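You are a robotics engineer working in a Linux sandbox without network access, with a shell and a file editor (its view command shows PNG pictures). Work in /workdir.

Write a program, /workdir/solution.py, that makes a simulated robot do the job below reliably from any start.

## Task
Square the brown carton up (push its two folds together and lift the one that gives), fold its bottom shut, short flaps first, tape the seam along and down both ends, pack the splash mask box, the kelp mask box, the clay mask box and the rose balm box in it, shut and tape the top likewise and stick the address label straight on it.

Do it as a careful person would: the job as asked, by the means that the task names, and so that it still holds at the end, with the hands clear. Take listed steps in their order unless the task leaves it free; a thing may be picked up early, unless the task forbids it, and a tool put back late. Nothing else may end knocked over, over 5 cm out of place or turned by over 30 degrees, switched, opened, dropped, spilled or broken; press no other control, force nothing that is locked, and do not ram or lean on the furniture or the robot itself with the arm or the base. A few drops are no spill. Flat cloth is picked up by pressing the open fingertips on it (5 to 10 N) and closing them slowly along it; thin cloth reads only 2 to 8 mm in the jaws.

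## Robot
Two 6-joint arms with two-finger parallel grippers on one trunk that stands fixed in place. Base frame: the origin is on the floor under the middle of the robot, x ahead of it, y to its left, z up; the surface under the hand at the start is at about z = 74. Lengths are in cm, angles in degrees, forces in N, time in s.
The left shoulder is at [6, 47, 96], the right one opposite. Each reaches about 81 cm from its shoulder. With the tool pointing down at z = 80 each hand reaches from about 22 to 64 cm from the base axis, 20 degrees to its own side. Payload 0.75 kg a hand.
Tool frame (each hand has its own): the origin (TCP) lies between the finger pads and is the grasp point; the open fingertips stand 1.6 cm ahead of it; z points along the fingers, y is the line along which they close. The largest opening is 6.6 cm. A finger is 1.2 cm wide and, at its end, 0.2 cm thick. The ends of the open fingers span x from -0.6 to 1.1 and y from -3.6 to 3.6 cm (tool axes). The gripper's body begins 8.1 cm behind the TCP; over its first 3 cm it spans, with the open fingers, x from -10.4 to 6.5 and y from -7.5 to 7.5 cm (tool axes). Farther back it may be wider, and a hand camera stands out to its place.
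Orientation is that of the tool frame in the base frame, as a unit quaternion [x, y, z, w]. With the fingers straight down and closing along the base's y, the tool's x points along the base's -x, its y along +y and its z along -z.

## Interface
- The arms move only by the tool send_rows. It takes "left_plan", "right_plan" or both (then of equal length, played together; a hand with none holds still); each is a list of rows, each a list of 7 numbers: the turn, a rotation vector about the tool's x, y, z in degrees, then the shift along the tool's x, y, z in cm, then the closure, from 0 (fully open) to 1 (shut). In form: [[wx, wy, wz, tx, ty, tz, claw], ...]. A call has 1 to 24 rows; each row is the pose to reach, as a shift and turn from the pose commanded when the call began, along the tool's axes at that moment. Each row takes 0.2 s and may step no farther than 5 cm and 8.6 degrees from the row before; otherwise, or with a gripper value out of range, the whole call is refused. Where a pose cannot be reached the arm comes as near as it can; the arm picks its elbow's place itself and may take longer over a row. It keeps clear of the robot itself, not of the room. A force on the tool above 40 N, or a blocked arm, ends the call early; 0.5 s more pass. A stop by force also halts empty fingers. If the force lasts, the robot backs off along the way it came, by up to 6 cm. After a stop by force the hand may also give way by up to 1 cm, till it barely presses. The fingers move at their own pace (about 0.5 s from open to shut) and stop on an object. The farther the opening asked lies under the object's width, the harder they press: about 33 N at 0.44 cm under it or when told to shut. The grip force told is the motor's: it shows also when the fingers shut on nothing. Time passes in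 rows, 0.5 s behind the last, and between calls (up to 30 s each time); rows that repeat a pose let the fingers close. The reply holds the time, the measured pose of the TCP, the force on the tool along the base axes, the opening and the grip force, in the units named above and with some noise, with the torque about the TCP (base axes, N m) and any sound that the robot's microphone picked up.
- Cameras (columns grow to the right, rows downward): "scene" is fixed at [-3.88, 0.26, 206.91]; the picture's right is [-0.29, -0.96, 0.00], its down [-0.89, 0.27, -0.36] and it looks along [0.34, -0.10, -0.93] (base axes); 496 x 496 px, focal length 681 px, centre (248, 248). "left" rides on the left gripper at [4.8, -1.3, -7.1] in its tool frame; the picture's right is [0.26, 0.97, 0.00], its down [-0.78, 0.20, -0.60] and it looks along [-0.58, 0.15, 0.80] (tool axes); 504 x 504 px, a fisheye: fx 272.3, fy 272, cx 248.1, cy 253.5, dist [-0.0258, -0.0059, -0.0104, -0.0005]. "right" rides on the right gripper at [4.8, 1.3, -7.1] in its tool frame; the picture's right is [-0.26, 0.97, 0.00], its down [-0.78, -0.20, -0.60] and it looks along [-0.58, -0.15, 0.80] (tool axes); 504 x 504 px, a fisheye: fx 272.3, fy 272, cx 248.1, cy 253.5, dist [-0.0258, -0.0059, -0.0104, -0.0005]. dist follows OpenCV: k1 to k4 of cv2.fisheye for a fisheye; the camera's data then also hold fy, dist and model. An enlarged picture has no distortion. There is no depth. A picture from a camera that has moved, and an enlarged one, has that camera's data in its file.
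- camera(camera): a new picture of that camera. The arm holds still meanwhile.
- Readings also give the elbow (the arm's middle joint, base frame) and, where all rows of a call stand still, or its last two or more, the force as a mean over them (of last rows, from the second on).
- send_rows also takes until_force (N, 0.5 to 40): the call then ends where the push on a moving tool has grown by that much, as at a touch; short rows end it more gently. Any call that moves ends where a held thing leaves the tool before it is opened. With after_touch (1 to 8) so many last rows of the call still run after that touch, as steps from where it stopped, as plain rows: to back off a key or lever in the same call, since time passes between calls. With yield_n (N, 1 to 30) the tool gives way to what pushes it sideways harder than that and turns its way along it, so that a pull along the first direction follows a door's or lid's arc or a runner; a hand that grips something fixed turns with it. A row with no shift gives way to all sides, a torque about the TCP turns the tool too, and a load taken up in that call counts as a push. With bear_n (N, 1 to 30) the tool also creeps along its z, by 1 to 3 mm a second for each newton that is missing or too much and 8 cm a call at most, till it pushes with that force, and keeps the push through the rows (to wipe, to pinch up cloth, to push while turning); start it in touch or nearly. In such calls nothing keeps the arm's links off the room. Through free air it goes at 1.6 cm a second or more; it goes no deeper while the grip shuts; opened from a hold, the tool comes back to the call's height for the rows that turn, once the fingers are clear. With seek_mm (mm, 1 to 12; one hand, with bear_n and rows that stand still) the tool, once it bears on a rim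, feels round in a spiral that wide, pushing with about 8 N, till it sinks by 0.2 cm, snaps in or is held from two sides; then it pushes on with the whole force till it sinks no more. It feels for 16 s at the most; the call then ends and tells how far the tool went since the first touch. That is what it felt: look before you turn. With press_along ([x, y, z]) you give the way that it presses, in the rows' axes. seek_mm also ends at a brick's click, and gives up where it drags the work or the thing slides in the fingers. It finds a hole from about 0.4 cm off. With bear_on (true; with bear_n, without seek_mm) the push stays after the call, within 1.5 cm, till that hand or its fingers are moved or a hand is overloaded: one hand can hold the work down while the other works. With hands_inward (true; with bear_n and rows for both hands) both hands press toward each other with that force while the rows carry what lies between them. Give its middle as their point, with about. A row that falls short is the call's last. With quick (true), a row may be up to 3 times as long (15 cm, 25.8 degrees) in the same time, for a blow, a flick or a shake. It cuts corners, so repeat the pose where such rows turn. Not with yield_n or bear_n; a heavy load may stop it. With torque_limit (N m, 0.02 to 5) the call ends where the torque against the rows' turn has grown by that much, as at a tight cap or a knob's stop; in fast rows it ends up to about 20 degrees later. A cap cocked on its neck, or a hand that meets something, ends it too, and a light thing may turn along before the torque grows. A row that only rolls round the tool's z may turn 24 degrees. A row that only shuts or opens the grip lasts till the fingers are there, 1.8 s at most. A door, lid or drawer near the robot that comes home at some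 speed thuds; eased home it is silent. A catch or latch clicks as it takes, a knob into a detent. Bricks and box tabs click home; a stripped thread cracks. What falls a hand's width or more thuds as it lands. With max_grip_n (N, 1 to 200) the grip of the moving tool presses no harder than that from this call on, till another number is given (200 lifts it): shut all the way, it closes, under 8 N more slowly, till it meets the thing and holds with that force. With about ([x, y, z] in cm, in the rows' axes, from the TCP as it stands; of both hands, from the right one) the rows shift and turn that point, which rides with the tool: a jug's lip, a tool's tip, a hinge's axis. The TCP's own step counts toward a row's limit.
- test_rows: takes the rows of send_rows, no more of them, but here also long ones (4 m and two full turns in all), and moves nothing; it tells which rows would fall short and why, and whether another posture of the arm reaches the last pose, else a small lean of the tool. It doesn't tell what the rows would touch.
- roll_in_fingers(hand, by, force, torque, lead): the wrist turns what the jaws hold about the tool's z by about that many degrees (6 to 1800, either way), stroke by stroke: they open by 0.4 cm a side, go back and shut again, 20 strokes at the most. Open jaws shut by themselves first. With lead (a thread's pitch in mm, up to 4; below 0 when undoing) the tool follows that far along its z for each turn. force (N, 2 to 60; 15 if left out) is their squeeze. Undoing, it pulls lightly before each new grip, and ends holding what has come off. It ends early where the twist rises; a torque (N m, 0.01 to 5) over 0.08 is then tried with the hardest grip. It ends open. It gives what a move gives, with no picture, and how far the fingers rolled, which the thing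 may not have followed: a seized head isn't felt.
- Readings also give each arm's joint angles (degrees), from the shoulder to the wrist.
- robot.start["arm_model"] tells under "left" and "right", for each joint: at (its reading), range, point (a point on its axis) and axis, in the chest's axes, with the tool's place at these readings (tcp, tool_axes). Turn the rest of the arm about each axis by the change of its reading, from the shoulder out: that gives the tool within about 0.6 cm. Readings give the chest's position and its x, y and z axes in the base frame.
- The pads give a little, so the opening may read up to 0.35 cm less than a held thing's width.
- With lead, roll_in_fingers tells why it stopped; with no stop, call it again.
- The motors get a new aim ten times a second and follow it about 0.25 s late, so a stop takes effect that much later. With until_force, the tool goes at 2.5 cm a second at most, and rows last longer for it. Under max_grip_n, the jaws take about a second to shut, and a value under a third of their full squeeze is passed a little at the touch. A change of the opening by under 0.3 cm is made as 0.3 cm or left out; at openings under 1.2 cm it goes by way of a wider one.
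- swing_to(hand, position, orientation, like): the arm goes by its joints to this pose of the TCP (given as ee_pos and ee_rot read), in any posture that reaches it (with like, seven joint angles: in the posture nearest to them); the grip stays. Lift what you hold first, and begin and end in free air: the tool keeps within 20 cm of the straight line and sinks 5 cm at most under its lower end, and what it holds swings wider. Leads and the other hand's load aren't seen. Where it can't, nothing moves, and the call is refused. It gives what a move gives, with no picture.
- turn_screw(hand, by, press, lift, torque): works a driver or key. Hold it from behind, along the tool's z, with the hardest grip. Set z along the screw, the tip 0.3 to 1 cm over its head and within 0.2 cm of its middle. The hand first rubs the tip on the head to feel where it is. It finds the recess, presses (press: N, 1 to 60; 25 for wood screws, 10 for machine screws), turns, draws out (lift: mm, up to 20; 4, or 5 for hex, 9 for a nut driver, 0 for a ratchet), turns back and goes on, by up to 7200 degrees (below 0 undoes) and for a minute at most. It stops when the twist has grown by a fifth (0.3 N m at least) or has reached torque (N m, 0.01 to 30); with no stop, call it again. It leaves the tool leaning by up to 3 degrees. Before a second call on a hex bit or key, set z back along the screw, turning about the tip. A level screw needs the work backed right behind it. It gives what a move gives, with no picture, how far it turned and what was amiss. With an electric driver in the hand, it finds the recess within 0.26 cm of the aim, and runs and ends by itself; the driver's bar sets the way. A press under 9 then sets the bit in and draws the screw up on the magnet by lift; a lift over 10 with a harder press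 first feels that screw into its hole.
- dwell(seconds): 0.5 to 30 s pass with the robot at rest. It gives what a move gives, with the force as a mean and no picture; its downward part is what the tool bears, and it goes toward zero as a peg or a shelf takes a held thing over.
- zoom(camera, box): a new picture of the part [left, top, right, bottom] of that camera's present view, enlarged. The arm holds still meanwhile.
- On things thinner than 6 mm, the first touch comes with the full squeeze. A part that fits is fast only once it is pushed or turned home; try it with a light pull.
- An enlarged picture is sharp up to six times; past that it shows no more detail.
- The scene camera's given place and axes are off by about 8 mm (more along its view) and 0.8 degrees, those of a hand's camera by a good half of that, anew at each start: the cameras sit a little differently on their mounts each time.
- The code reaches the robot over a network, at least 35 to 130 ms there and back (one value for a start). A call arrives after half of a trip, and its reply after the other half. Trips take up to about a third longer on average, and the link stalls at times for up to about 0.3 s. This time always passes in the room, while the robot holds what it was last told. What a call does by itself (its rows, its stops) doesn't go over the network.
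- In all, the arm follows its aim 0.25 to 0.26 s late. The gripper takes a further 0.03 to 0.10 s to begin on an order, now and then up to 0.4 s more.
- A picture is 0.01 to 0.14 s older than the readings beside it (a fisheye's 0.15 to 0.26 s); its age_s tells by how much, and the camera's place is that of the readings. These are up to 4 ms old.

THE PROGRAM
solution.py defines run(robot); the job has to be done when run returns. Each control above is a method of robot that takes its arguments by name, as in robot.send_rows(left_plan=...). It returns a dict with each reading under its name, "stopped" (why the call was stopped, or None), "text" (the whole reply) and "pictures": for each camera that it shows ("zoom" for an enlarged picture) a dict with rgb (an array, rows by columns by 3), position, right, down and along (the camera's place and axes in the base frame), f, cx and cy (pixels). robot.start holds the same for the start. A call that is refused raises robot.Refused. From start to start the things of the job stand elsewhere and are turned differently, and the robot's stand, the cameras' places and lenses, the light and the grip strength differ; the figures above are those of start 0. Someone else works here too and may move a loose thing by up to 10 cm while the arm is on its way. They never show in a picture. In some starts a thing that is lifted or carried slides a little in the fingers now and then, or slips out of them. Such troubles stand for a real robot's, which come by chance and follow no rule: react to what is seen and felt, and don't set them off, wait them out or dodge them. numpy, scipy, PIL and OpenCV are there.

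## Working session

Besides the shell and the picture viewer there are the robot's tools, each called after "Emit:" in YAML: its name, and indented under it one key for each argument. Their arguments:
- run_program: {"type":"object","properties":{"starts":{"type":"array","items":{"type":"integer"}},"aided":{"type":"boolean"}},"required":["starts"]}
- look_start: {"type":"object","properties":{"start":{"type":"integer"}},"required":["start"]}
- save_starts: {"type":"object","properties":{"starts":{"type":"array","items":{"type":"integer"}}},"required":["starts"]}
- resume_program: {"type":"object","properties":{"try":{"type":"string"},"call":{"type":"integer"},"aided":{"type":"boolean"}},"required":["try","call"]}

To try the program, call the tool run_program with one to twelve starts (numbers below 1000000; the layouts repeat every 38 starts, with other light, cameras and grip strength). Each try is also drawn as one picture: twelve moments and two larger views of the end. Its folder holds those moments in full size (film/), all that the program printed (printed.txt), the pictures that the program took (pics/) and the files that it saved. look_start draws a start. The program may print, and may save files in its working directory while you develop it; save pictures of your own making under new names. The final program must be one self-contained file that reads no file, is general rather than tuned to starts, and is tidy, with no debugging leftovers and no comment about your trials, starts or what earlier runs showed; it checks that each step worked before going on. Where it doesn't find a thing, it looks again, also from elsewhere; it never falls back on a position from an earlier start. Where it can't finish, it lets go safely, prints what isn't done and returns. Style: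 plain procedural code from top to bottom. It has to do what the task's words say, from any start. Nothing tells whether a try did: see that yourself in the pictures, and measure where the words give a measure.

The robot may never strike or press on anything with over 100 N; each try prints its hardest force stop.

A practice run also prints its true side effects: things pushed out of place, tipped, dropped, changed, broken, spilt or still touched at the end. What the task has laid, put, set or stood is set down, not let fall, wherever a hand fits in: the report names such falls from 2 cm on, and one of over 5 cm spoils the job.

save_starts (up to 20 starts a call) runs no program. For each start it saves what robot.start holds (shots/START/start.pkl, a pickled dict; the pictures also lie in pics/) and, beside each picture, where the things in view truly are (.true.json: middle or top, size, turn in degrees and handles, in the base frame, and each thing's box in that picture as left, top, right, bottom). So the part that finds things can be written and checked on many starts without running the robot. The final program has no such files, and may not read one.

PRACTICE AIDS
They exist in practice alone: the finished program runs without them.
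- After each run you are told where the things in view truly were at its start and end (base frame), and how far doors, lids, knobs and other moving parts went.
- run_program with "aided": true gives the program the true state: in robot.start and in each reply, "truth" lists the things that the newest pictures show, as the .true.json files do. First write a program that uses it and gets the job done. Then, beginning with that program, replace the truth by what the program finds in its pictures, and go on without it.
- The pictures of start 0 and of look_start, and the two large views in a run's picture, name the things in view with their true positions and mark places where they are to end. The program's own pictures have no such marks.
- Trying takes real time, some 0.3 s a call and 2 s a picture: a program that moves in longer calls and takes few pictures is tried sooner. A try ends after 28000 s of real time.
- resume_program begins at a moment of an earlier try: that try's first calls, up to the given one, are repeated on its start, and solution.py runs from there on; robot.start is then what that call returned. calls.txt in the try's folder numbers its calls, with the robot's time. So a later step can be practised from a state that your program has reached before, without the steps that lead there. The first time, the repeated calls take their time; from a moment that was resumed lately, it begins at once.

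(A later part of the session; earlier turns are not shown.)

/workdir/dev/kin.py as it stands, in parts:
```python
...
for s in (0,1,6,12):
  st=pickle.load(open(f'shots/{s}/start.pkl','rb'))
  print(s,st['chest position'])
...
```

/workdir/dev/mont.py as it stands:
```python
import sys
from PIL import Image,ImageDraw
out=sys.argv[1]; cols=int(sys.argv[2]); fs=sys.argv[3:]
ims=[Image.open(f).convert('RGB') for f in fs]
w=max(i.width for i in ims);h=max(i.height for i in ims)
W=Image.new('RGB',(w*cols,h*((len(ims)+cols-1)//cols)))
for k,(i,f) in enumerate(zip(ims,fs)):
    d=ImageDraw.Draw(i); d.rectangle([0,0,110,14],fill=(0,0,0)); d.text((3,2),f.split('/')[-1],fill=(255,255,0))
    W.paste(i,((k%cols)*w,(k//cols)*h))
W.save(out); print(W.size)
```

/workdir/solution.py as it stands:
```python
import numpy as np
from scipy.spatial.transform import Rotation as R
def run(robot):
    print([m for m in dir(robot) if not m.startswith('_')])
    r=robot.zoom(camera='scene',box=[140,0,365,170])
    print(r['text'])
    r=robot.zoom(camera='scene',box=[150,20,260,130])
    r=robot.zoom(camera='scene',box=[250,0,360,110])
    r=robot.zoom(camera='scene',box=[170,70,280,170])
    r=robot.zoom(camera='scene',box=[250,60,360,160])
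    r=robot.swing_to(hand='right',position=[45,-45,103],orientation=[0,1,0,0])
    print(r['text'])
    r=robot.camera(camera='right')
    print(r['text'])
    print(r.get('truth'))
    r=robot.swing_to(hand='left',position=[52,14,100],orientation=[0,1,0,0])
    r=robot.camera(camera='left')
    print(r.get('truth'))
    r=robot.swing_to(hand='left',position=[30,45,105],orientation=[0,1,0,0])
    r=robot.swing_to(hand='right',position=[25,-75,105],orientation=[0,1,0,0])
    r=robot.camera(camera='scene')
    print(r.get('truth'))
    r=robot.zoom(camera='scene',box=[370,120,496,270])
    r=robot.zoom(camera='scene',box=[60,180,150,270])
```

```bash
cd /workdir && cat > dev/lib.py <<'E'
import time
import numpy as np
import cv2
from scipy.spatial.transform import Rotation as Rot
np.set_printoptions(precision=2,suppress=True,linewidth=170)
SIDE={'left':1,'right':-1}
LIM=np.array([[-175,175],[-104,70],[2,178],[-175,175],[-105,126],[-175,175]],float)
X,Y,Z=np.eye(3)
def V(*a): return np.array(a,float)
def unit(v): v=np.asarray(v,float); return v/np.linalg.norm(v)
def rot(axis,deg): return Rot.from_rotvec(unit(axis)*np.radians(deg)).as_matrix()
def rv(M): return np.degrees(Rot.from_matrix(M).as_rotvec())
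def from_rv(v): return Rot.from_rotvec(np.radians(v)).as_matrix()
def frame(z,y=None,x=None):
    z=unit(z)
    if y is not None:
        y=np.asarray(y,float); y=unit(y-z*(y@z)); return np.c_[np.cross(y,z),y,z]
    x=np.asarray(x,float); x=unit(x-z*(x@z)); return np.c_[x,np.cross(z,x),z]
DOWN=frame(-Z,y=Y)
def down(yaw=0): return rot(Z,yaw)@DOWN
def fk(hand,q):
    s=-SIDE[hand]
    R1=rot(Z,s*q[0]);R2=R1@rot(Y,q[1]);e=V(6,47*SIDE[hand],96)+R2@V(5.95,0,30)
    R3=R2@rot(Y,q[2]);w=e+R3@V(0,0,30)
    T=R3@rot(Z,s*q[3])@rot(Y,q[4])@rot(Z,s*q[5])
    return w+T@V(0,0,20),T,e,w
def ik(hand,p,T):
    s=-SIDE[hand];w=np.asarray(p)-20*T[:,2]-V(6,47*SIDE[hand],96)
    a=np.hypot(5.95,30);b=30.;d=np.linalg.norm(w)
    if d>a+b or d<3: return []
    off=np.degrees(np.arctan2(5.95,30))
    el=np.degrees(np.arccos((d*d-a*a-b*b)/(2*a*b)))
    q2=np.degrees(np.arctan2(np.hypot(w[0],w[1]),w[2]))-np.degrees(np.arccos((a*a+d*d-b*b)/(2*a*d)))-off
    q3=el+off;q1=s*np.degrees(np.arctan2(w[1],w[0]))
    M=(rot(Z,s*q1)@rot(Y,q2+q3)).T@T
    out=[]
    for f in (1,-1):
        q5=f*np.degrees(np.arccos(np.clip(M[2,2],-1,1)))
        q4=s*np.degrees(np.arctan2(f*M[1,2],f*M[0,2]));q6=s*np.degrees(np.arctan2(f*M[2,1],-f*M[2,0]))
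        out.append(V(q1,q2,q3,q4,q5,q6))
    return out
def margin(q): return min((q-LIM[:,0]).min(),(LIM[:,1]-q).min())
class G: pass
g=G()
def take(r):
    g.r=r
    return r
def pos(h): return np.array(g.r[h+'_ee_pos'],float)
def ori(h): return Rot.from_quat(g.r[h+'_ee_rot']).as_matrix()
def joints(h): return np.delete(np.array(g.r[h+'_joint angles'],float),2)
def force(h): return np.array(g.r[h+'_contact_force'],float)
def width(h): return g.r[h+'_width']
def init(robot,claw=None):
    g.robot=robot;g.r=robot.start
    if 'left_ee_pos' not in g.r: take(robot.dwell(seconds=.5))
    g.cmd={h:(pos(h),ori(h)) for h in SIDE}
    g.claw=claw or {h:(0. if width(h)>6.4 else 1.) for h in SIDE}
    g.n=0
def status(h,tag=''):
    p,T=g.cmd[h]
    print(f"{tag} t{g.r['t']} {h[0]} p{pos(h)} e{pos(h)-p} r{rv(ori(h)@T.T).round(1)} F{force(h)} M{np.array(g.r[h+'_torque'])} w{width(h)} g{g.r[h+'_finger_force']} q{joints(h).round(0)}",g.r['stopped'] or '')
def interp(a,b,n):
    d=rv(b[1]@a[1].T)
    return [(a[0]+(b[0]-a[0])*k/n,from_rv(d*k/n)@a[1]) for k in range(1,n+1)]
def steps(a,b,step,turn):
    return max(1,int(np.ceil(max(np.linalg.norm(b[0]-a[0])/step,np.linalg.norm(rv(b[1]@a[1].T))/turn)-1e-6)))
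def send(paths,claws=None,**kw):
    n=max(len(v) for v in paths.values())
    for i in range(0,n,24):
        plans={};last={}
        for h,path in paths.items():
            path=path+[path[-1]]*(n-len(path))
            p0,T0=g.cmd[h]
            cl=(claws or {}).get(h,g.claw[h])
            cl=list(cl)+[cl[-1]]*(n-len(cl)) if hasattr(cl,'__len__') else [cl]*n
            plans[h+'_plan']=[[*map(float,rv(T0.T@T)),*map(float,T0.T@(p-p0)),float(c)] for (p,T),c in zip(path[i:i+24],cl[i:i+24])]
            last[h]=(path[min(i+23,n-1)],cl[min(i+23,n-1)])
        take(g.robot.send_rows(**plans,**kw))
        for h in paths: g.cmd[h],g.claw[h]=last[h]
        if g.r['stopped']:
            for h in paths: g.cmd[h]=(pos(h),ori(h))
            return False
    return True
def route(h,wps,step=4.,turn=8.):
    a=g.cmd[h];path=[]
    for p,T in wps:
        b=(a[0] if p is None else np.asarray(p,float),a[1] if T is None else T)
        path+=interp(a,b,steps(a,b,step,turn));a=b
    return path
def move(h,p=None,T=None,claw=None,step=4.,turn=8.,hold=0,**kw):
    path=route(h,[(p,T)],step,turn)
    return send({h:path+[path[-1]]*hold},None if claw is None else {h:claw},**kw)
def shift(h,d,**kw): return move(h,g.cmd[h][0]+np.asarray(d,float),**kw)
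def grip(h,c,**kw): return send({h:[g.cmd[h]]},{h:c},**kw)
def swing(h,p,T,like=None):
    kw={} if like is None else {'like':[float(v) for v in np.insert(like,2,0)]}
    take(g.robot.swing_to(hand=h,position=[float(v) for v in p],orientation=[float(v) for v in Rot.from_matrix(T).as_quat()],**kw))
    g.cmd[h]=(np.asarray(p,float),T)
def pic(cam):
    r=g.robot.camera(camera=cam);g.truth=r.get('truth')
    return r['pictures'][cam]
def zoom(cam,box):
    r=g.robot.zoom(camera=cam,box=[int(round(v)) for v in box]);g.truth=r.get('truth')
    return r['pictures']['zoom']
def camR(c): return np.c_[c['right'],c['down'],c['along']]
def project(c,P):
    q=(np.asarray(P,float)-c['position'])@camR(c)
    if c.get('model')=='fisheye':
        r=np.hypot(q[...,0],q[...,1])+1e-9;t=np.arctan2(r,q[...,2]);k=c['dist']
        s=t*(1+k[0]*t**2+k[1]*t**4+k[2]*t**6+k[3]*t**8)/r
        return np.stack([c['cx']+c['f']*s*q[...,0],c['cy']+c['fy']*s*q[...,1]],-1)
    return np.stack([c['cx']+c['f']*q[...,0]/q[...,2],c['cy']+c.get('fy',c['f'])*q[...,1]/q[...,2]],-1)
def rays(c,uv):
    uv=np.asarray(uv,float);x=(uv[...,0]-c['cx'])/c['f'];y=(uv[...,1]-c['cy'])/c.get('fy',c['f'])
    if c.get('model')=='fisheye':
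        d=np.hypot(x,y)+1e-9;t=d.copy();k=c['dist']
        for _ in range(12): t=np.minimum(d/(1+k[0]*t**2+k[1]*t**4+k[2]*t**6+k[3]*t**8),1.4)
        q=np.stack([x/d*np.sin(t),y/d*np.sin(t),np.cos(t)],-1)
    else:
        q=np.stack([x,y,np.ones_like(x)],-1);q/=np.linalg.norm(q,axis=-1,keepdims=True)
    return q@camR(c).T
def onplane(c,uv,z):
    d=rays(c,uv);return c['position']+d*((z-c['position'][2])/d[...,2])[...,None]
def zoom_at(c,cam,P,half):
    u=project(c,P);s=half*c['f']/np.linalg.norm(np.asarray(P)-c['position']);n=c['rgb'].shape[0]
    s=min(s,n/2-1);u=np.clip(u,s,n-s)
    return zoom(cam,[u[0]-s,u[1]-s,u[0]+s,u[1]+s])
def things(tr=None):
    tr=tr or g.truth or g.r.get('truth') or []
    return {t['name']:t for t in tr}
def cam_pose(h,eye,target,up):
    """tool pose that puts the hand camera at eye looking at target"""
    s=SIDE[h];C=np.c_[unit([.26*s,.97,0]),unit([-.78,.2*s,-.6]),unit([-.58,.15*s,.8])]
    a=unit(np.asarray(target,float)-eye);d=unit(-np.asarray(up,float)+a*(a@up))
    U,_,Vt=np.linalg.svd(np.c_[np.cross(d,a),d,a]@C.T);T=U@Vt
    return np.asarray(eye)-T@V(4.8,-1.3*s,-7.1),T
E
cat > dev/mk.sh <<'E'
#!/bin/bash
# usage: mk.sh < experiment
cd /workdir; cat dev/lib.py - > solution.py; python3 -m py_compile solution.py
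E
chmod +x dev/mk.sh
python3 - <<'E'
import sys;sys.path.insert(0,'/workdir/dev')
from lib import *
import pickle
st=pickle.load(open('/workdir/shots/0/start.pkl','rb'));g.r=st
for h in SIDE:
    print(fk(h,joints(h))[0],pos(h),ik(h,pos(h),ori(h)),joints(h))
print(ik('left',V(52,14,100),DOWN))
for z in (1,):
  for T,p in [(frame([0,-.6,-.8],y=X),V(48,-48,82)),(frame([0,-.6,-.8],y=-X),V(48,-48,82)),(frame([0.0,.6,-.8],y=X),V(48,-58,82)),(frame([0.0,.6,-.8],y=-X),V(48,-58,82))]:
    print(ik('right',p,T))
E
dev/mk.sh <<'E'
def run(robot):
    init(robot)
    h='right'
    move(h,V(45,-50,92),DOWN);status(h);print(g.r['text'][:200]);print(g.r.keys(),g.r['pictures'].keys())
    c=pic(h)
    zoom_at(c,h,V(53,-49,77),6)
    zoom_at(c,h,V(41,-52,77),8)
    move(h,V(57,-49,88),DOWN);status(h)
    c=pic(h)
    zoom_at(c,h,V(53,-49,77),6)
    move(h,V(50,-55,95),DOWN);status(h)
    move(h,V(52,-60,84),down(90)@rot(Y,-15));status(h)
    c=pic(h)
    move(h,V(50,-55,95),DOWN);status(h)
    move(h,V(52,-40,84),down(-90)@rot(Y,-15));status(h)
    c=pic(h)
    h='left'
    move(h,V(40,18,97),DOWN);status(h)
    move(h,V(44,16,88),down(-14)@rot(Y,-20));status(h)
    c=pic(h)
    zoom_at(c,h,V(53,14,80),9)
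    c=pic('scene')
    zoom_at(c,'scene',V(54,14,80),10)
    zoom_at(c,'scene',V(44,-52,77),17)
E
```

```text
[ 28.16   6.7  106.46] [ 28.15   6.67 106.46] [array([ 61.27,  22.34,  58.12,  -0.11, 100.91,  61.14]), array([  61.27,   22.34,   58.12,  179.89, -100.91, -118.86])] [ 61.2  22.3  58.2   0.  100.9  61. ]
[ 35.2 -22.5 104.9] [ 35.21 -22.51 104.97] [array([39.95,  4.96, 85.82,  0.06, 90.37, 39.83]), array([  39.95,    4.96,   85.82, -179.94,  -90.37, -140.17])] [40.   5.  85.9  0.  90.3 39.8]
[]
[array([ 14.68,  32.52,  99.54, -39.84,  64.97, 127.57]), array([ 14.68,  32.52,  99.54, 140.16, -64.97, -52.43])]
[array([ 14.68,  32.52,  99.54, -39.84,  64.97, -52.43]), array([ 14.68,  32.52,  99.54, 140.16, -64.97, 127.57])]
[array([-28.71,  39.1 ,  86.65,  32.77,  76.49,  47.06]), array([ -28.71,   39.1 ,   86.65, -147.23,  -76.49, -132.94])]
[array([ -28.71,   39.1 ,   86.65,   32.77,   76.49, -132.94]), array([ -28.71,   39.1 ,   86.65, -147.23,  -76.49,   47.06])]
```

Emit:
run_program:
  starts: [0]

```text
start 0: the program ran to its end; ended at 19 s after 20 calls; force stops 0; side effects: none; picture: runs/005_start0/film.png
truly, at the start (base frame, cm): brown carton middle [37.4, -19.7, 74.2], turned -78.0 degrees; splash mask box middle [35.0, -3.0, 76.3], turned -2.0 degrees; brown carton inside top [32.5, -20.7, 81.8], turned -78.0 degrees; kelp mask box middle [60.9, -9.9, 75.8], turned 71.0 degrees; clay mask box middle [35.3, 8.9, 76.3], turned 40.0 degrees; rose balm box middle [31.0, 23.2, 75.6], turned 79.0 degrees; address label middle [53.8, 14.7, 81.5], turned -104.0 degrees; brown carton left wall middle [36.7, -16.2, 74.8], turned to 2.0 degrees (shut 90.0, open 0.0); brown carton left bottom flap middle [27.9, -18.1, 74.8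], turned to 0.0 degrees (shut 90.0, open 0.0); brown carton front bottom flap middle [28.2, -21.6, 74.2], turned to 0.0 degrees (shut 90.0, open 0.0); brown carton back wall middle [40.4, -34.4, 75.1], turned to 178.0 degrees (shut 90.0, open 0.0); brown carton left top flap middle [45.5, -14.4, 74.8], turned to 0.0 degrees (shut 90.0, open 0.0); brown carton back bottom flap middle [31.3, -36.3, 75.1], turned to 0.0 degrees (shut 90.0, open 0.0); brown carton front top flap middle [46.6, -17.8, 74.2], turned to 0.0 degrees (shut 90.0, open 0.0); brown carton back top flap middle [49.6, -32.4, 75.1], turned to 0.0 degrees (shut 90.0, open 0.0); label feeder middle [56.4, 14.1, 77.7], turned -104.0 degrees
truly, at the end (base frame, cm): splash mask box middle [35.0, -3.0, 76.3], turned -2.0 degrees; brown carton inside top [32.5, -20.7, 81.8], turned -78.0 degrees; kelp mask box middle [60.9, -9.9, 75.8], turned 71.0 degrees; clay mask box middle [35.3, 8.9, 76.3], turned 40.0 degrees; rose balm box middle [31.0, 23.2, 75.6], turned 79.0 degrees; address label middle [53.8, 14.7, 81.5], turned -104.0 degrees; brown carton back top flap middle [49.6, -32.4, 75.1], turned to 0.0 degrees (shut 90.0, open 0.0); red tape gun middle [42.5, -52.3, 76.9], turned 13.0 degrees; brown carton back wall middle [40.4, -34.4, 75.1], turned to 178.0 degrees (shut 90.0, open 0.0); label feeder middle [56.4, 14.1, 77.7], turned -104.0 degrees; brown carton back bottom flap middle [31.3, -36.3, 75.1], turned to 0.0 degrees (shut 90.0, open 0.0); brown carton front top flap middle [46.6, -17.8, 74.2], turned to 0.0 degrees (shut 90.0, open 0.0); white clay brush middle [49.5, 41.7, 81.0], turned -90.0 degrees; small pink bowl middle [33.2, 36.7, 75.8], turned -90.0 degrees; pink massage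 stone middle [43.2, 41.8, 78.5], turned -90.0 degrees; brown carton left top flap middle [45.5, -14.4, 74.8], turned to 0.0 degrees (shut 90.0, open 0.0)
truly, parts that move: brown carton left wall turns from 90 (shut) to 0 (open) degrees: 2 at the start, 2 to 2 on the way, 2 at the end; brown carton left bottom flap turns from 90 (shut) to 0 (open) degrees: 0 at the start, 0 to 0 on the way, 0 at the end; brown carton front bottom flap turns from 90 (shut) to 0 (open) degrees: 0 at the start, 0 to 0 on the way, 0 at the end; brown carton back wall turns from 90 (shut) to 0 (open) degrees: 178 at the start, 178 to 178 on the way, 178 at the end; brown carton left top flap turns from 90 (shut) to 0 (open) degrees: 0 at the start, 0 to 0 on the way, 0 at the end; brown carton back bottom flap turns from 90 (shut) to 0 (open) degrees: 0 at the start, 0 to 0 on the way, 0 at the end; brown carton front top flap turns from 90 (shut) to 0 (open) degrees: 0 at the start, 0 to 0 on the way, 0 at the end; brown carton back top flap turns from 90 (shut) to 0 (open) degrees: 0 at the start, 0 to 0 on the way, 0 at the end
 t2.2 r p[ 44.76 -49.77  91.97] e[-0.24  0.23 -0.03] r[ 0.6  0.5 -0.2] F[-2.9 -0.4  0.1] M[ 0.01  0.06 -0.02] w6.6 g0.1 q[ -4.  11. 103.   1.  66.  -4.] 
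t: 2.2
left_ee_pos: [28.15, 6.67, 106.47]
left_ee_rot: [0.002, 1.0, 0.011, -0.005]
left_contact_force: [0.1, 0.9, -0.8]
left_torque: [-0.04, 0.01, 0.01]
left_width: 6.6
left_finger_force: 0.2
left_joi
dict_keys(['stopped', 'text', 't', 'left_ee_pos', 'left_ee_rot', 'left_contact_force', 'left_torque', 'left_width', 'left_finger_force', 'left_joint angles', 'left_elbow', 'right_ee_pos', 'right_ee_rot', 'right_contact_force', 'right_torque', 'right_width', 'right_finger_force', 'right_joint angles', 'right_elbow', "right joints allow a turn about the tool's z of", 'chest position', 'chest axes', 'pictures']) dict_keys([])
 t4.0 r p[ 56.78 -49.11  87.81] e[-0.22 -0.11 -0.19] r[0.7 0.5 0. ] F[-4.  -0.6  0.8] M[0.   0.02 0.04] w6.6 g0.1 q[-3. 36. 72.  1. 73. -3.] 
 t5.5 r p[ 50.21 -54.64  93.93] e[ 0.21  0.36 -1.07] r[ 0.9  0.8 -0.2] F[ 2.6 -0.7 -0.3] M[ 0.01 -0.03 -0.02] w6.6 g0.1 q[-10.  21.  84.   1.  76. -10.] 
 t8.5 r p[ 51.95 -59.23  83.74] e[-0.05  0.77 -0.26] r[ 1.   0.3 -0.2] F[-1.9  0.4  0.6] M[-0.03 -0.01 -0.03] w6.6 g0.1 q[ -21.   36.   81.   16.   70. -117.] 
 t11.7 r p[ 49.74 -54.96  93.73] e[-0.26  0.04 -1.27] r[1.1 1.7 0.3] F[ 0.1  0.4 -2.5] M[ 0.02 -0.02  0.02] w6.6 g0.0 q[-11.  21.  85.   1.  76. -11.] 
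 t14.7 r p[ 51.87 -39.95  83.96] e[-0.13  0.05 -0.04] r[0.7 0.2 0.1] F[-2.7 -0.7  0.4] M[ 0.   -0.02  0.03] w6.6 g0.1 q[ 15.  33.  86. -15.  65. 111.] 
 t16.4 l p[40.18 17.84 97.41] e[ 0.18 -0.16  0.41] r[-0.6 -0.2  0.2] F[ 1.4 -0.4  0.7] M[ 0.08 -0.02  0.02] w6.6 g0.0 q[40. 18. 81.  0. 80. 40.] 
 t17.9 l p[44.34 15.92 88.46] e[ 0.34 -0.08  0.46] r[-1.3  0.3  0.5] F[ 0.8 -0.5  1.6] M[-0.01  0.01  0.02] w6.6 g0.1 q[ 42.  22.  97. -12.  44.  37.]
```

```bash
cd /workdir && ls runs/005_start0/pics/*.png | tail -n +4 | xargs python3 dev/mont.py view/a.png 4
```

```text
(2016, 1512)
```

View /workdir/view/a.png

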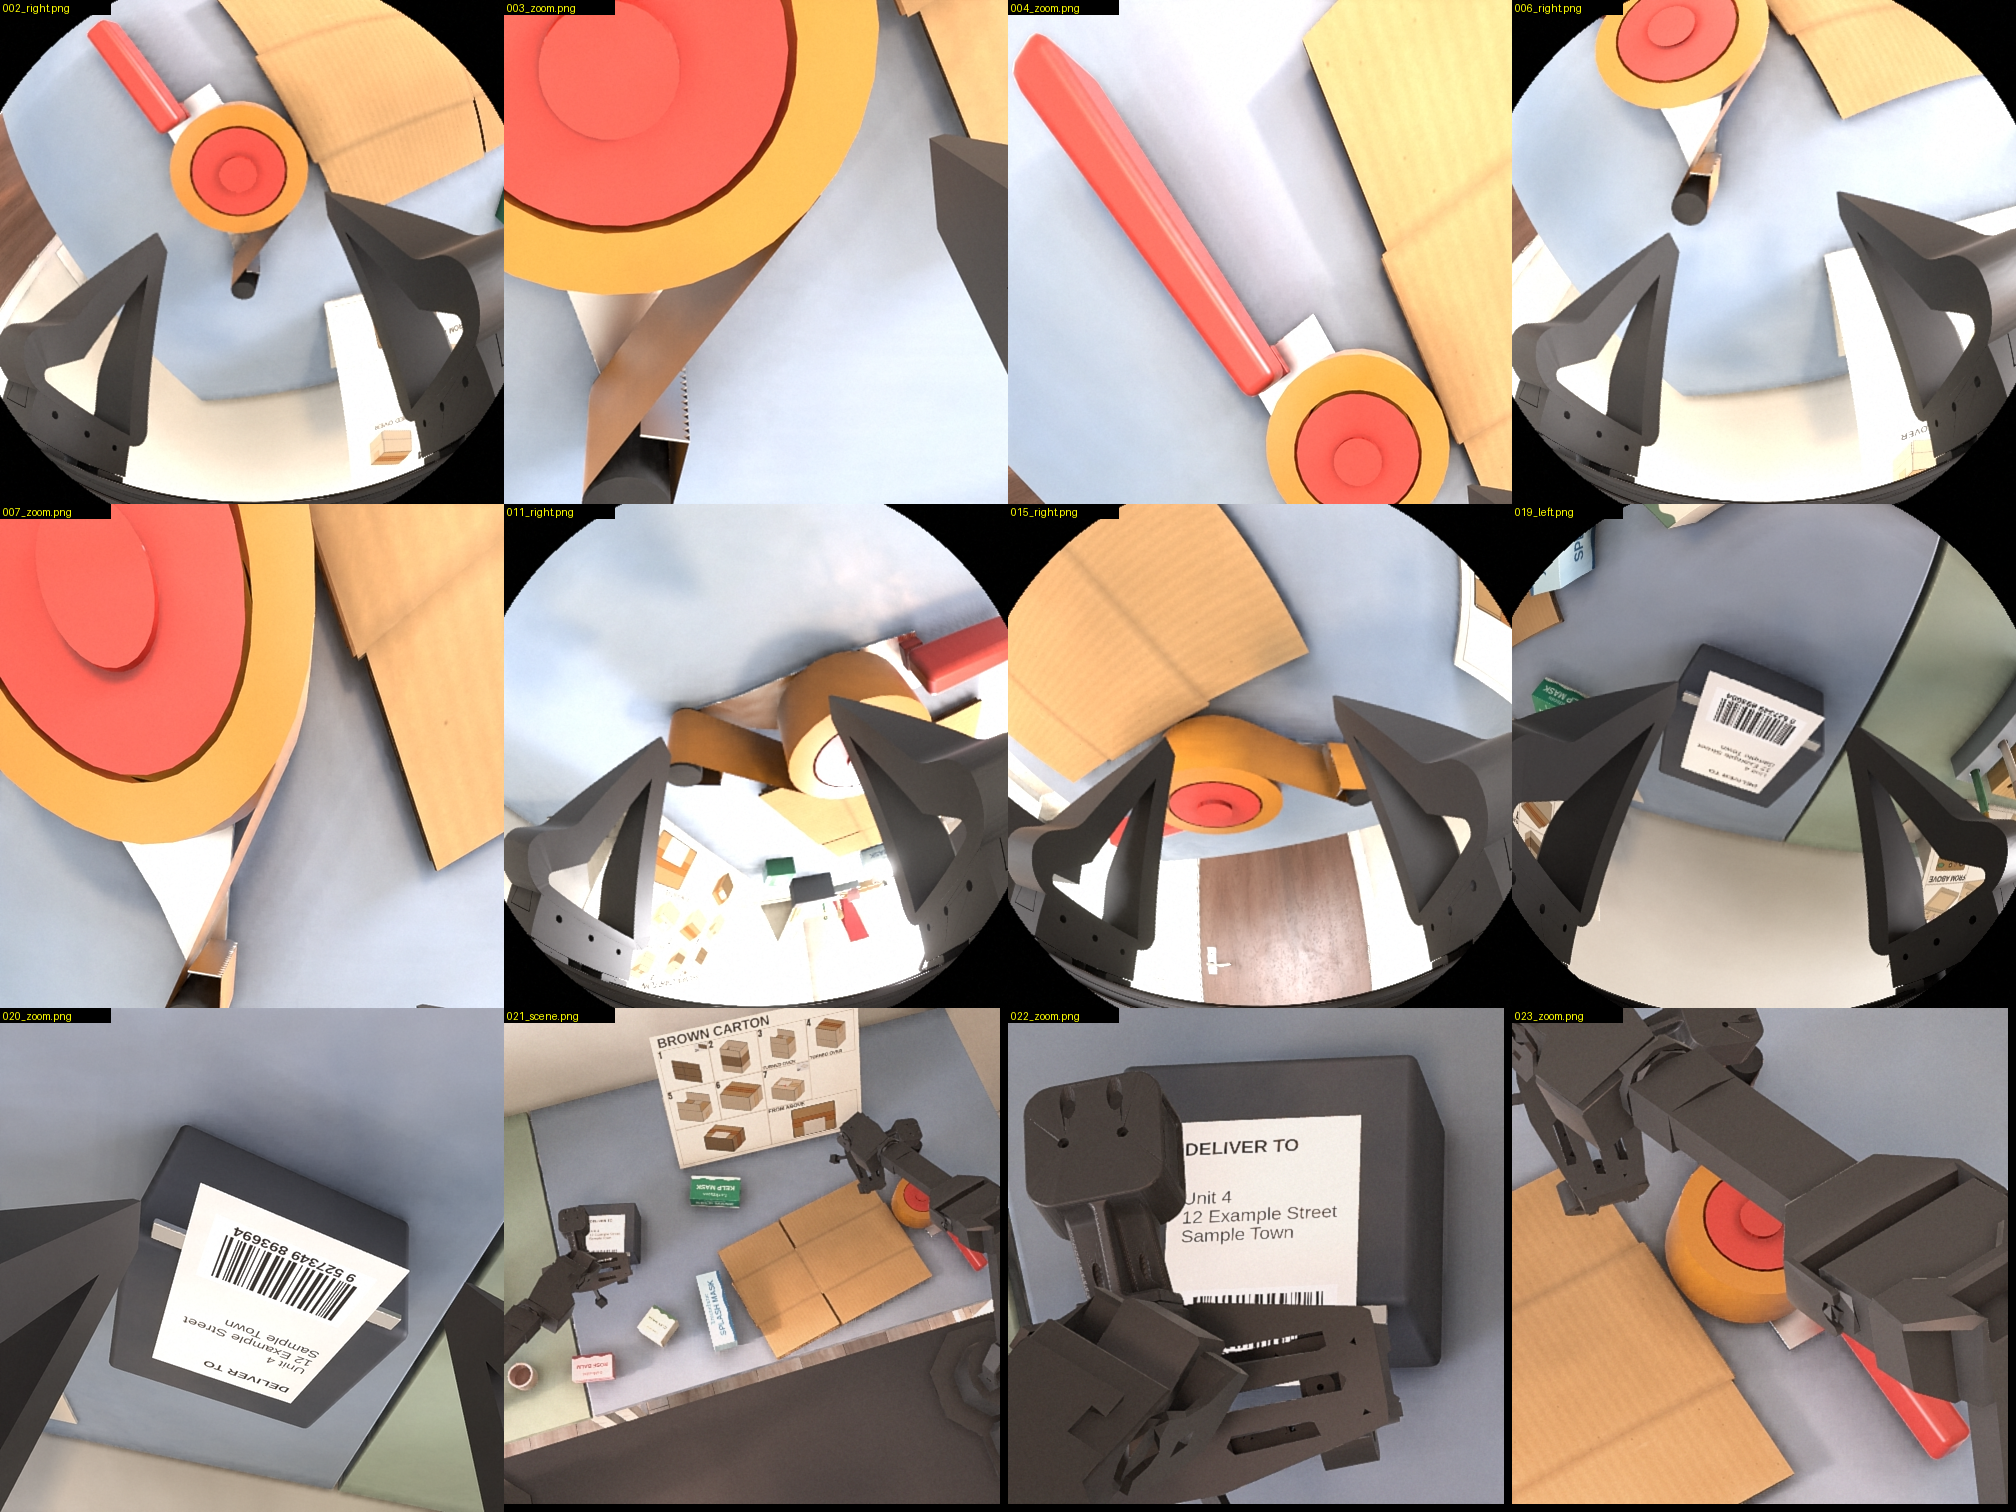

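```bash
cd /workdir && cat > dev/maps.py <<'E'
import sys;sys.path.insert(0,'/workdir/dev')
from lib import *
import pickle
from PIL import Image
def top(c,z=74,x0=10,x1=95,y0=-85,y1=55,k=2.8):
    xs=x1-np.arange(int((x1-x0)*k))/k;ys=y1-np.arange(int((y1-y0)*k))/k
    P=np.stack([*np.meshgrid(xs,ys,indexing='ij'),np.full((len(xs),len(ys)),z)],-1)
    u=project(c,P).astype(np.float32)
    im=cv2.remap(c['rgb'],u[...,0]-.5,u[...,1]-.5,cv2.INTER_LINEAR)
    f=lambda x,y:(int((y1-y)*k),int((x1-x)*k))
    for x in range(20,90,20): cv2.line(im,f(x,y0),f(x,y1),(255,255,255) if x!=40 else (255,255,0),1)
    for y in range(-80,60,20): cv2.line(im,f(x0,y),f(x1,y),(255,255,255) if y else (255,255,0),1)
    cv2.circle(im,f(6,47),int(60*k),(255,0,0),1);cv2.circle(im,f(6,47),int(75*k),(255,0,255),1)
    cv2.circle(im,f(6,-47),int(60*k),(0,255,0),1)
    return im
ims=[]
for s in range(38):
    im=top(pickle.load(open(f'shots/{s}/start.pkl','rb'))['pictures']['scene'])
    cv2.putText(im,str(s),(5,20),0,.7,(255,0,0),2);ims.append(im)
ims+=[im*0]*2
for p in range(2):
    Image.fromarray(np.vstack([np.hstack(ims[p*20+r*4:p*20+r*4+4]) for r in range(5)])).save(f'view/top{p}.png')
E
python3 dev/maps.py
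```

```text
(no output)
```

View /workdir/view/top0.png

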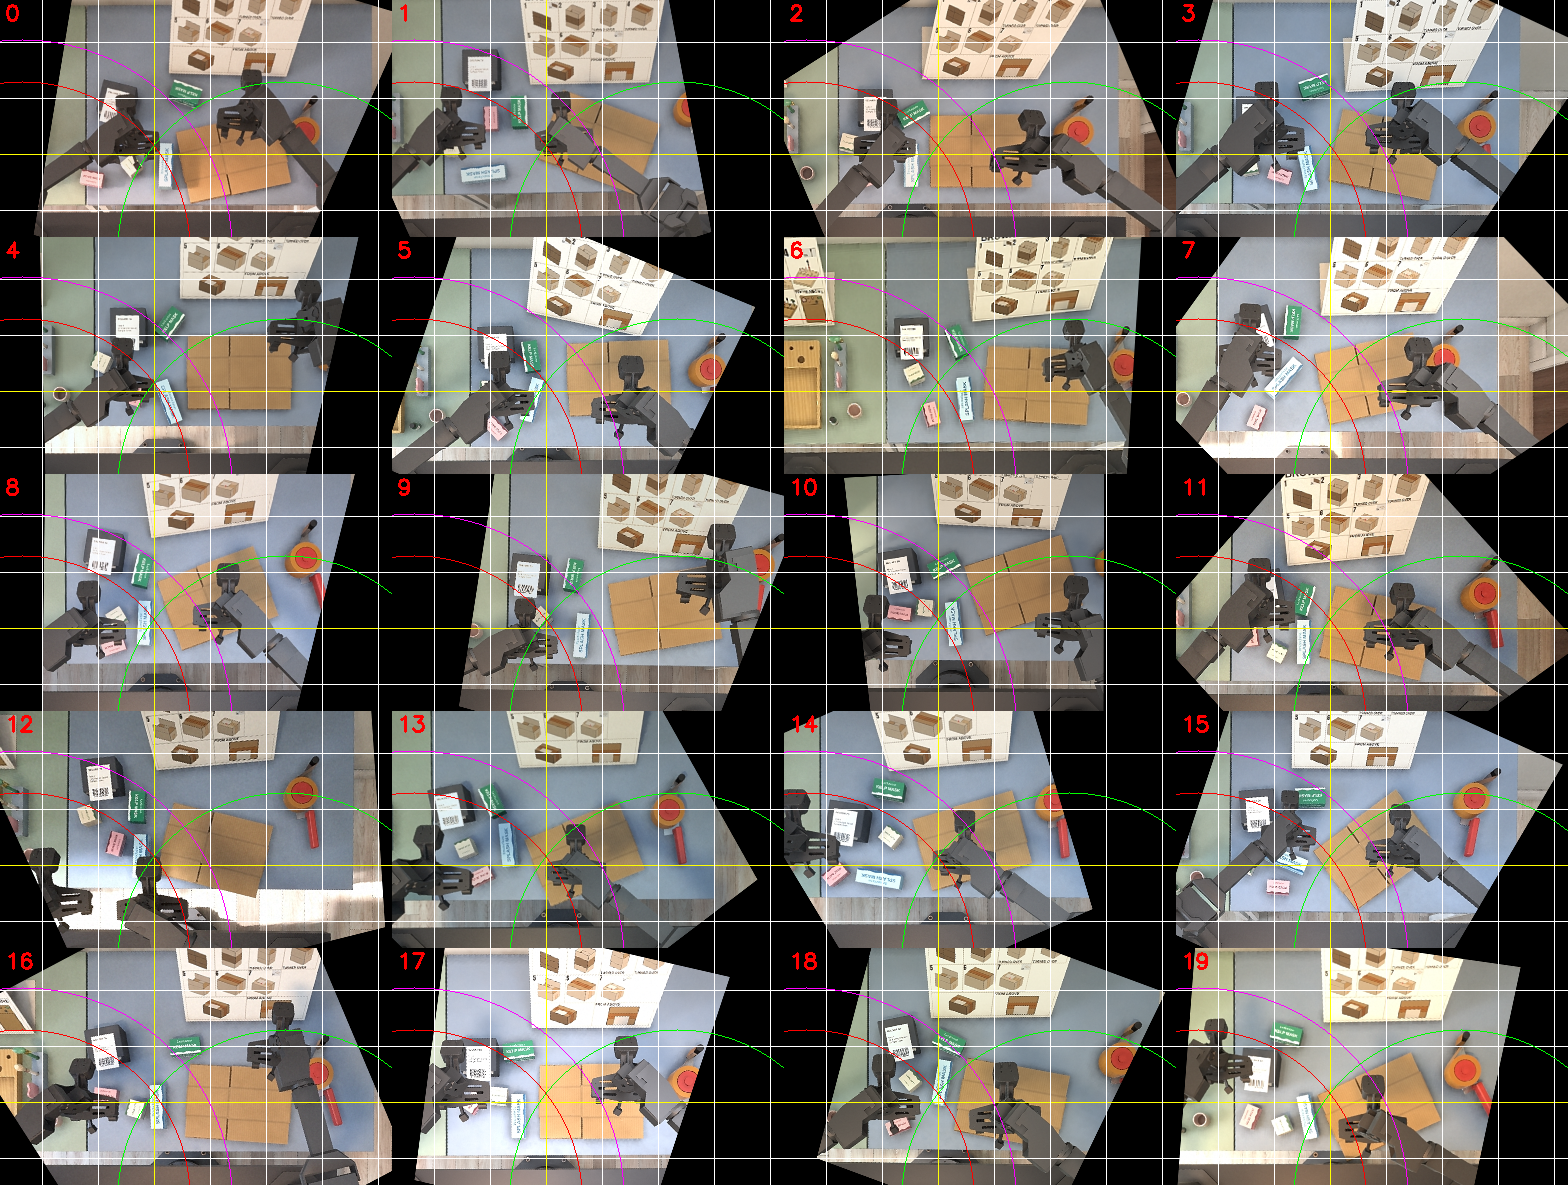

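View /workdir/view/top1.png

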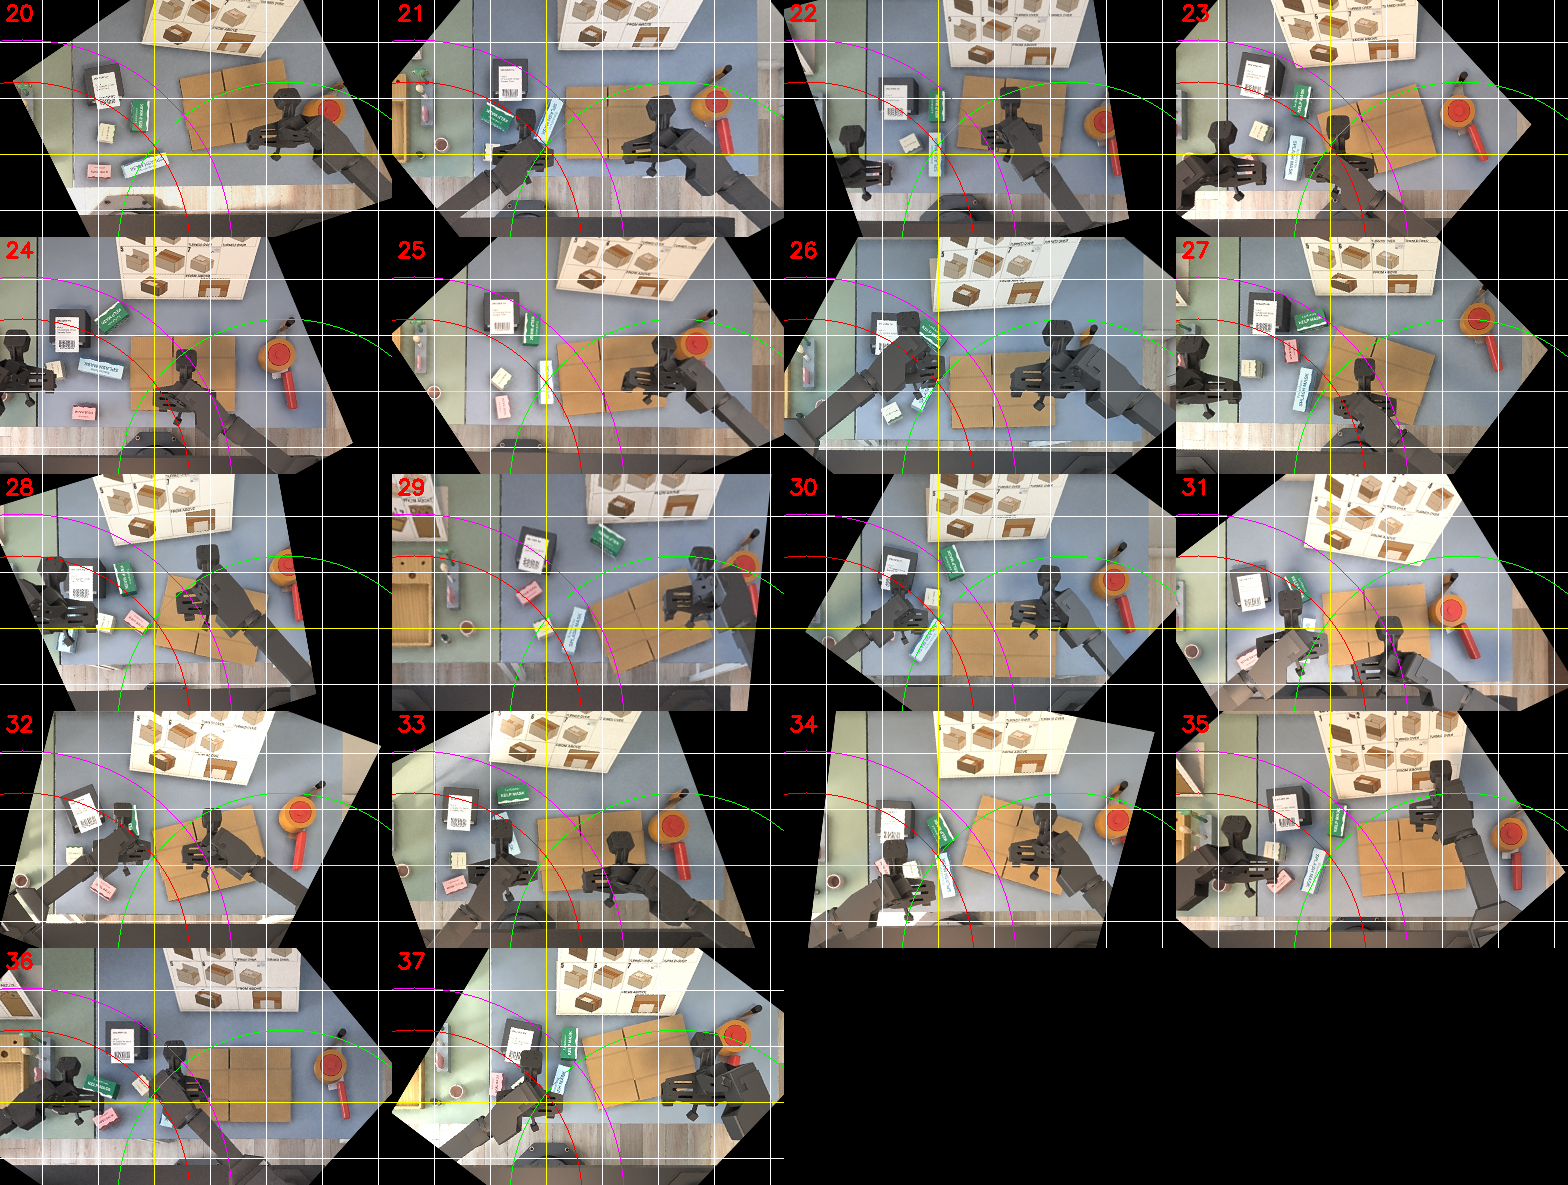

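```bash
cd /workdir && cat >> dev/lib.py <<'E'
def both(wl,wr,step=4.,turn=8.,claws=None,hold=0,**kw):
    a={h:g.cmd[h] for h in SIDE};paths={h:[] for h in SIDE}
    for l,r in zip(wl,wr):
        b={h:(a[h][0] if w[0] is None else np.asarray(w[0],float),a[h][1] if w[1] is None else w[1]) for h,w in (('left',l),('right',r))}
        n=max(steps(a[h],b[h],step,turn) for h in SIDE)
        for h in SIDE: paths[h]+=interp(a[h],b[h],n)
        a=b
    for h in SIDE: paths[h]+=[paths[h][-1]]*hold
    return send(paths,claws,**kw)
def goto(h,p,T=None,tol=.25,tries=3,**kw):
    p=np.asarray(p,float);T=g.cmd[h][1] if T is None else T
    ok=move(h,p,T,**kw)
    for _ in range(tries):
        e=p-pos(h)
        if not ok or np.linalg.norm(e)<tol: break
        ok=move(h,g.cmd[h][0]+np.clip(e,-1.5,1.5)*.9)
    return ok
def tell(tag='',cam='scene'):
    c=pic(cam);t=things();o=[]
    for n,v in t.items():
        if n=='brown carton': o.append(f"C{v['centre']}y{v['yaw']}t{v['tilt']}")
        elif 'now' in v: o.append(''.join(w[0] for w in n.split()[2:])+f"={v['now']:.0f}")
        elif n=='red tape gun': o.append(f"G{v['centre']}y{v['yaw']}t{v['tilt']}")
    print(tag,g.r['t'],' '.join(sorted(o)))
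    return c
def save(name='state'):
    import pickle
    pickle.dump({k:v for k,v in g.__dict__.items() if k not in ('robot','r','truth')},open(name+'.pkl','wb'))
def load(robot,path):
    import pickle
    g.__dict__.update(pickle.load(open(path,'rb')));g.robot=robot;g.r=robot.start;g.truth=None
    if 'left_ee_pos' not in g.r: take(robot.dwell(seconds=.5))
E
dev/mk.sh <<'E'
def run(robot):
    init(robot)
    import os;print(os.getcwd(),os.listdir('.'),os.path.exists('/workdir/dev/lib.py'))
    TL=rot(X,-25)@DOWN;TR=rot(X,42)@DOWN
    both([(V(41,8,95),TL)],[(V(41,-38,92),TR)],claws={'left':1,'right':1})
    status('left');status('right')
    c=tell()
    goto('left',V(41,4.8,79));status('left')
    goto('right',V(41,-37.5,79));status('right')
    shift('left',V(0,0,-5),until_force=4,step=1);status('left')
    shift('right',V(0,0,-5),until_force=4,step=1);status('right')
    c=tell();pic('left');pic('right')
    save()
E
```

```text
(no output)
```

Emit:
run_program:
  starts: [17]
  aided: true

```text
start 17: the program ran to its end; ended at 9 s after 11 calls; force stops 0; side effects: none; picture: runs/006_start17/film.png
truly, at the start (base frame, cm): brown carton middle [41.2, -8.3, 74.2], turned -90.0 degrees; splash mask box middle [35.7, 9.8, 76.3], turned 0.0 degrees; brown carton inside top [36.2, -8.3, 81.8], turned -90.0 degrees; kelp mask box middle [58.6, 9.8, 75.8], turned -82.0 degrees; clay mask box middle [42.7, 16.5, 76.3], turned -96.0 degrees; rose balm box middle [41.0, 25.3, 75.6], turned -36.0 degrees; address label middle [52.7, 22.8, 81.5], turned -90.0 degrees; brown carton back wall middle [41.2, -23.2, 75.1], turned to 178.0 degrees (shut 90.0, open 0.0); brown carton back bottom flap middle [31.8, -23.2, 75.1], turned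 to 0.0 degrees (shut 90.0, open 0.0); brown carton front bottom flap middle [31.8, -8.3, 74.2], turned to 0.0 degrees (shut 90.0, open 0.0); brown carton back top flap middle [50.6, -23.2, 75.1], turned to 0.0 degrees (shut 90.0, open 0.0); brown carton left wall middle [41.2, -4.7, 74.8], turned to 2.0 degrees (shut 90.0, open 0.0); brown carton left bottom flap middle [32.2, -4.7, 74.8], turned to 0.0 degrees (shut 90.0, open 0.0); brown carton front top flap middle [50.6, -8.3, 74.2], turned to 0.0 degrees (shut 90.0, open 0.0); brown carton left top flap middle [50.2, -4.7, 74.8], turned to 0.0 degrees (shut 90.0, open 0.0); label feeder middle [55.3, 22.7, 77.7], turned -90.0 degrees
truly, at the end (base frame, cm): brown carton middle [41.2, -8.3, 74.2], turned -90.0 degrees; splash mask box middle [35.6, 9.8, 76.3], turned 0.0 degrees; brown carton inside top [36.2, -8.3, 81.8], turned -90.0 degrees; kelp mask box middle [58.6, 9.8, 75.8], turned -82.0 degrees; clay mask box middle [42.7, 16.5, 76.3], turned -96.0 degrees; rose balm box middle [41.0, 25.3, 75.6], turned -36.0 degrees; address label middle [52.7, 22.8, 81.5], turned -90.0 degrees; brown carton left wall middle [41.2, -4.7, 74.8], turned to 2.0 degrees (shut 90.0, open 0.0); brown carton right wall middle [41.2, -26.8, 74.4], turned to 2.0 degrees (shut 90.0, open 0.0); red tape gun middle [43.6, -49.3, 76.9], turned 10.0 degrees; brown carton left top flap middle [50.2, -4.7, 74.8], turned to 0.0 degrees (shut 90.0, open 0.0); brown carton left bottom flap middle [32.2, -4.7, 74.8], turned to 0.0 degrees (shut 90.0, open 0.0); brown carton back wall middle [41.2, -23.2, 75.1], turned to 178.0 degrees (shut 90.0, open 0.0); brown carton right bottom flap middle [32.2, -26.8, 74.4], turned to -0.0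 degrees (shut 90.0, open 0.0); brown carton front top flap middle [50.6, -8.3, 74.2], turned to 0.0 degrees (shut 90.0, open 0.0); brown carton front bottom flap middle [31.8, -8.3, 74.2], turned to 0.0 degrees (shut 90.0, open 0.0)
truly, parts that move: brown carton back wall turns from 90 (shut) to 0 (open) degrees: 178 at the start, 178 to 178 on the way, 178 at the end; brown carton back bottom flap turns from 90 (shut) to 0 (open) degrees: 0 at the start, 0 to 0 on the way, 0 at the end; brown carton front bottom flap turns from 90 (shut) to 0 (open) degrees: 0 at the start, 0 to 0 on the way, 0 at the end; brown carton back top flap turns from 90 (shut) to 0 (open) degrees: 0 at the start, 0 to 0 on the way, 0 at the end; brown carton left wall turns from 90 (shut) to 0 (open) degrees: 2 at the start, 2 to 2 on the way, 2 at the end; brown carton left bottom flap turns from 90 (shut) to 0 (open) degrees: 0 at the start, 0 to 0 on the way, 0 at the end; brown carton front top flap turns from 90 (shut) to 0 (open) degrees: 0 at the start, 0 to 0 on the way, 0 at the end; brown carton left top flap turns from 90 (shut) to 0 (open) degrees: 0 at the start, 0 to 0 on the way, 0 at the end
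/workdir/runs/006_start17 ['.link', 'solution.py', 'printed.txt', 'pics'] True
 t1.8 l p[40.87  8.42 95.05] e[-0.13  0.42  0.05] r[0.6 0.4 0.3] F[-1.9  2.5 -0.4] M[0.04 0.04 0.02] w0.0 g20.3 q[41. 23. 82. 21. 60. 33.] 
 t1.8 r p[ 41.16 -37.77  92.39] e[0.16 0.23 0.39] r[ 0.3 -0.7 -0.3] F[-0.6  0.   0.2] M[-0.03 -0.02 -0.05] w0.0 g20.9 q[ -7.   9. 116.  46.  68. -30.] 
 1.8 C[41.2, -8.3, 74.2]y-90.0t0 G[43.6, -49.4, 76.9]y10.0t0 bbf=0 btf=0 bw=178 fbf=0 lbf=0 ltf=0 lw=2
 t4.1 l p[41.11  4.76 78.97] e[ 0.13  0.26 -0.36] r[0.3 0.2 0.1] F[-1.3  2.   0.6] M[-0.02 -0.02  0.01] w0.0 g20.3 q[44. 42. 84. 28. 40. 25.] 
 t6.2 r p[ 41.05 -37.28  79.04] e[0.46 0.37 0.38] r[ 0.6 -0.6  0. ] F[ 0.8 -0.4  0.5] M[0.01 0.05 0.01] w0.0 g21.2 q[ -6.  29. 120.  57.  53. -51.] 
 t8.0 l p[41.22  4.43 77.63] e[0. 0. 0.] r[0. 0. 0.] F[ 1.  -1.6  0.9] M[ 0.09 -0.06 -0.02] w0.0 g20.2 q[44. 44. 83. 29. 39. 24.] stopped in row 3 (left hand): the force on the tool changed by as much as was asked; the commanded pose now lies on the row's line, as far along as the tool got
 t9.1 r p[ 41.09 -37.22  79.04] e[0. 0. 0.] r[0. 0. 0.] F[1.1 0.3 2.1] M[-0.41 -0.12  0.14] w0.0 g21.9 q[ -6.  29. 120.  58.  53. -52.] stopped in row 2 (right hand): the force on the tool changed by as much as was asked; the commanded pose now lies on the row's line, as far along as the tool got
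 9.1 C[41.2, -8.3, 74.2]y-90.0t0 G[43.6, -49.3, 76.9]y10.0t0 bbf=0 btf=0 bw=178 fbf=0 ftf=0 lbf=0 ltf=0 lw=2
```

```bash
cd /workdir && cat > dev/last.sh <<'E'
#!/bin/bash
# montage of the last N pictures of the newest run
cd /workdir; r=${3:-$(ls -d runs/* | sort | tail -1)}
ls $r/pics/*.png | tail -n $1 | xargs python3 dev/mont.py view/a.png ${2:-3}; echo $r; tail -1 $r/calls.txt
E
chmod +x dev/last.sh; dev/last.sh 3
```

```text
(1512, 504)
runs/006_start17
11 9.2 s camera
```

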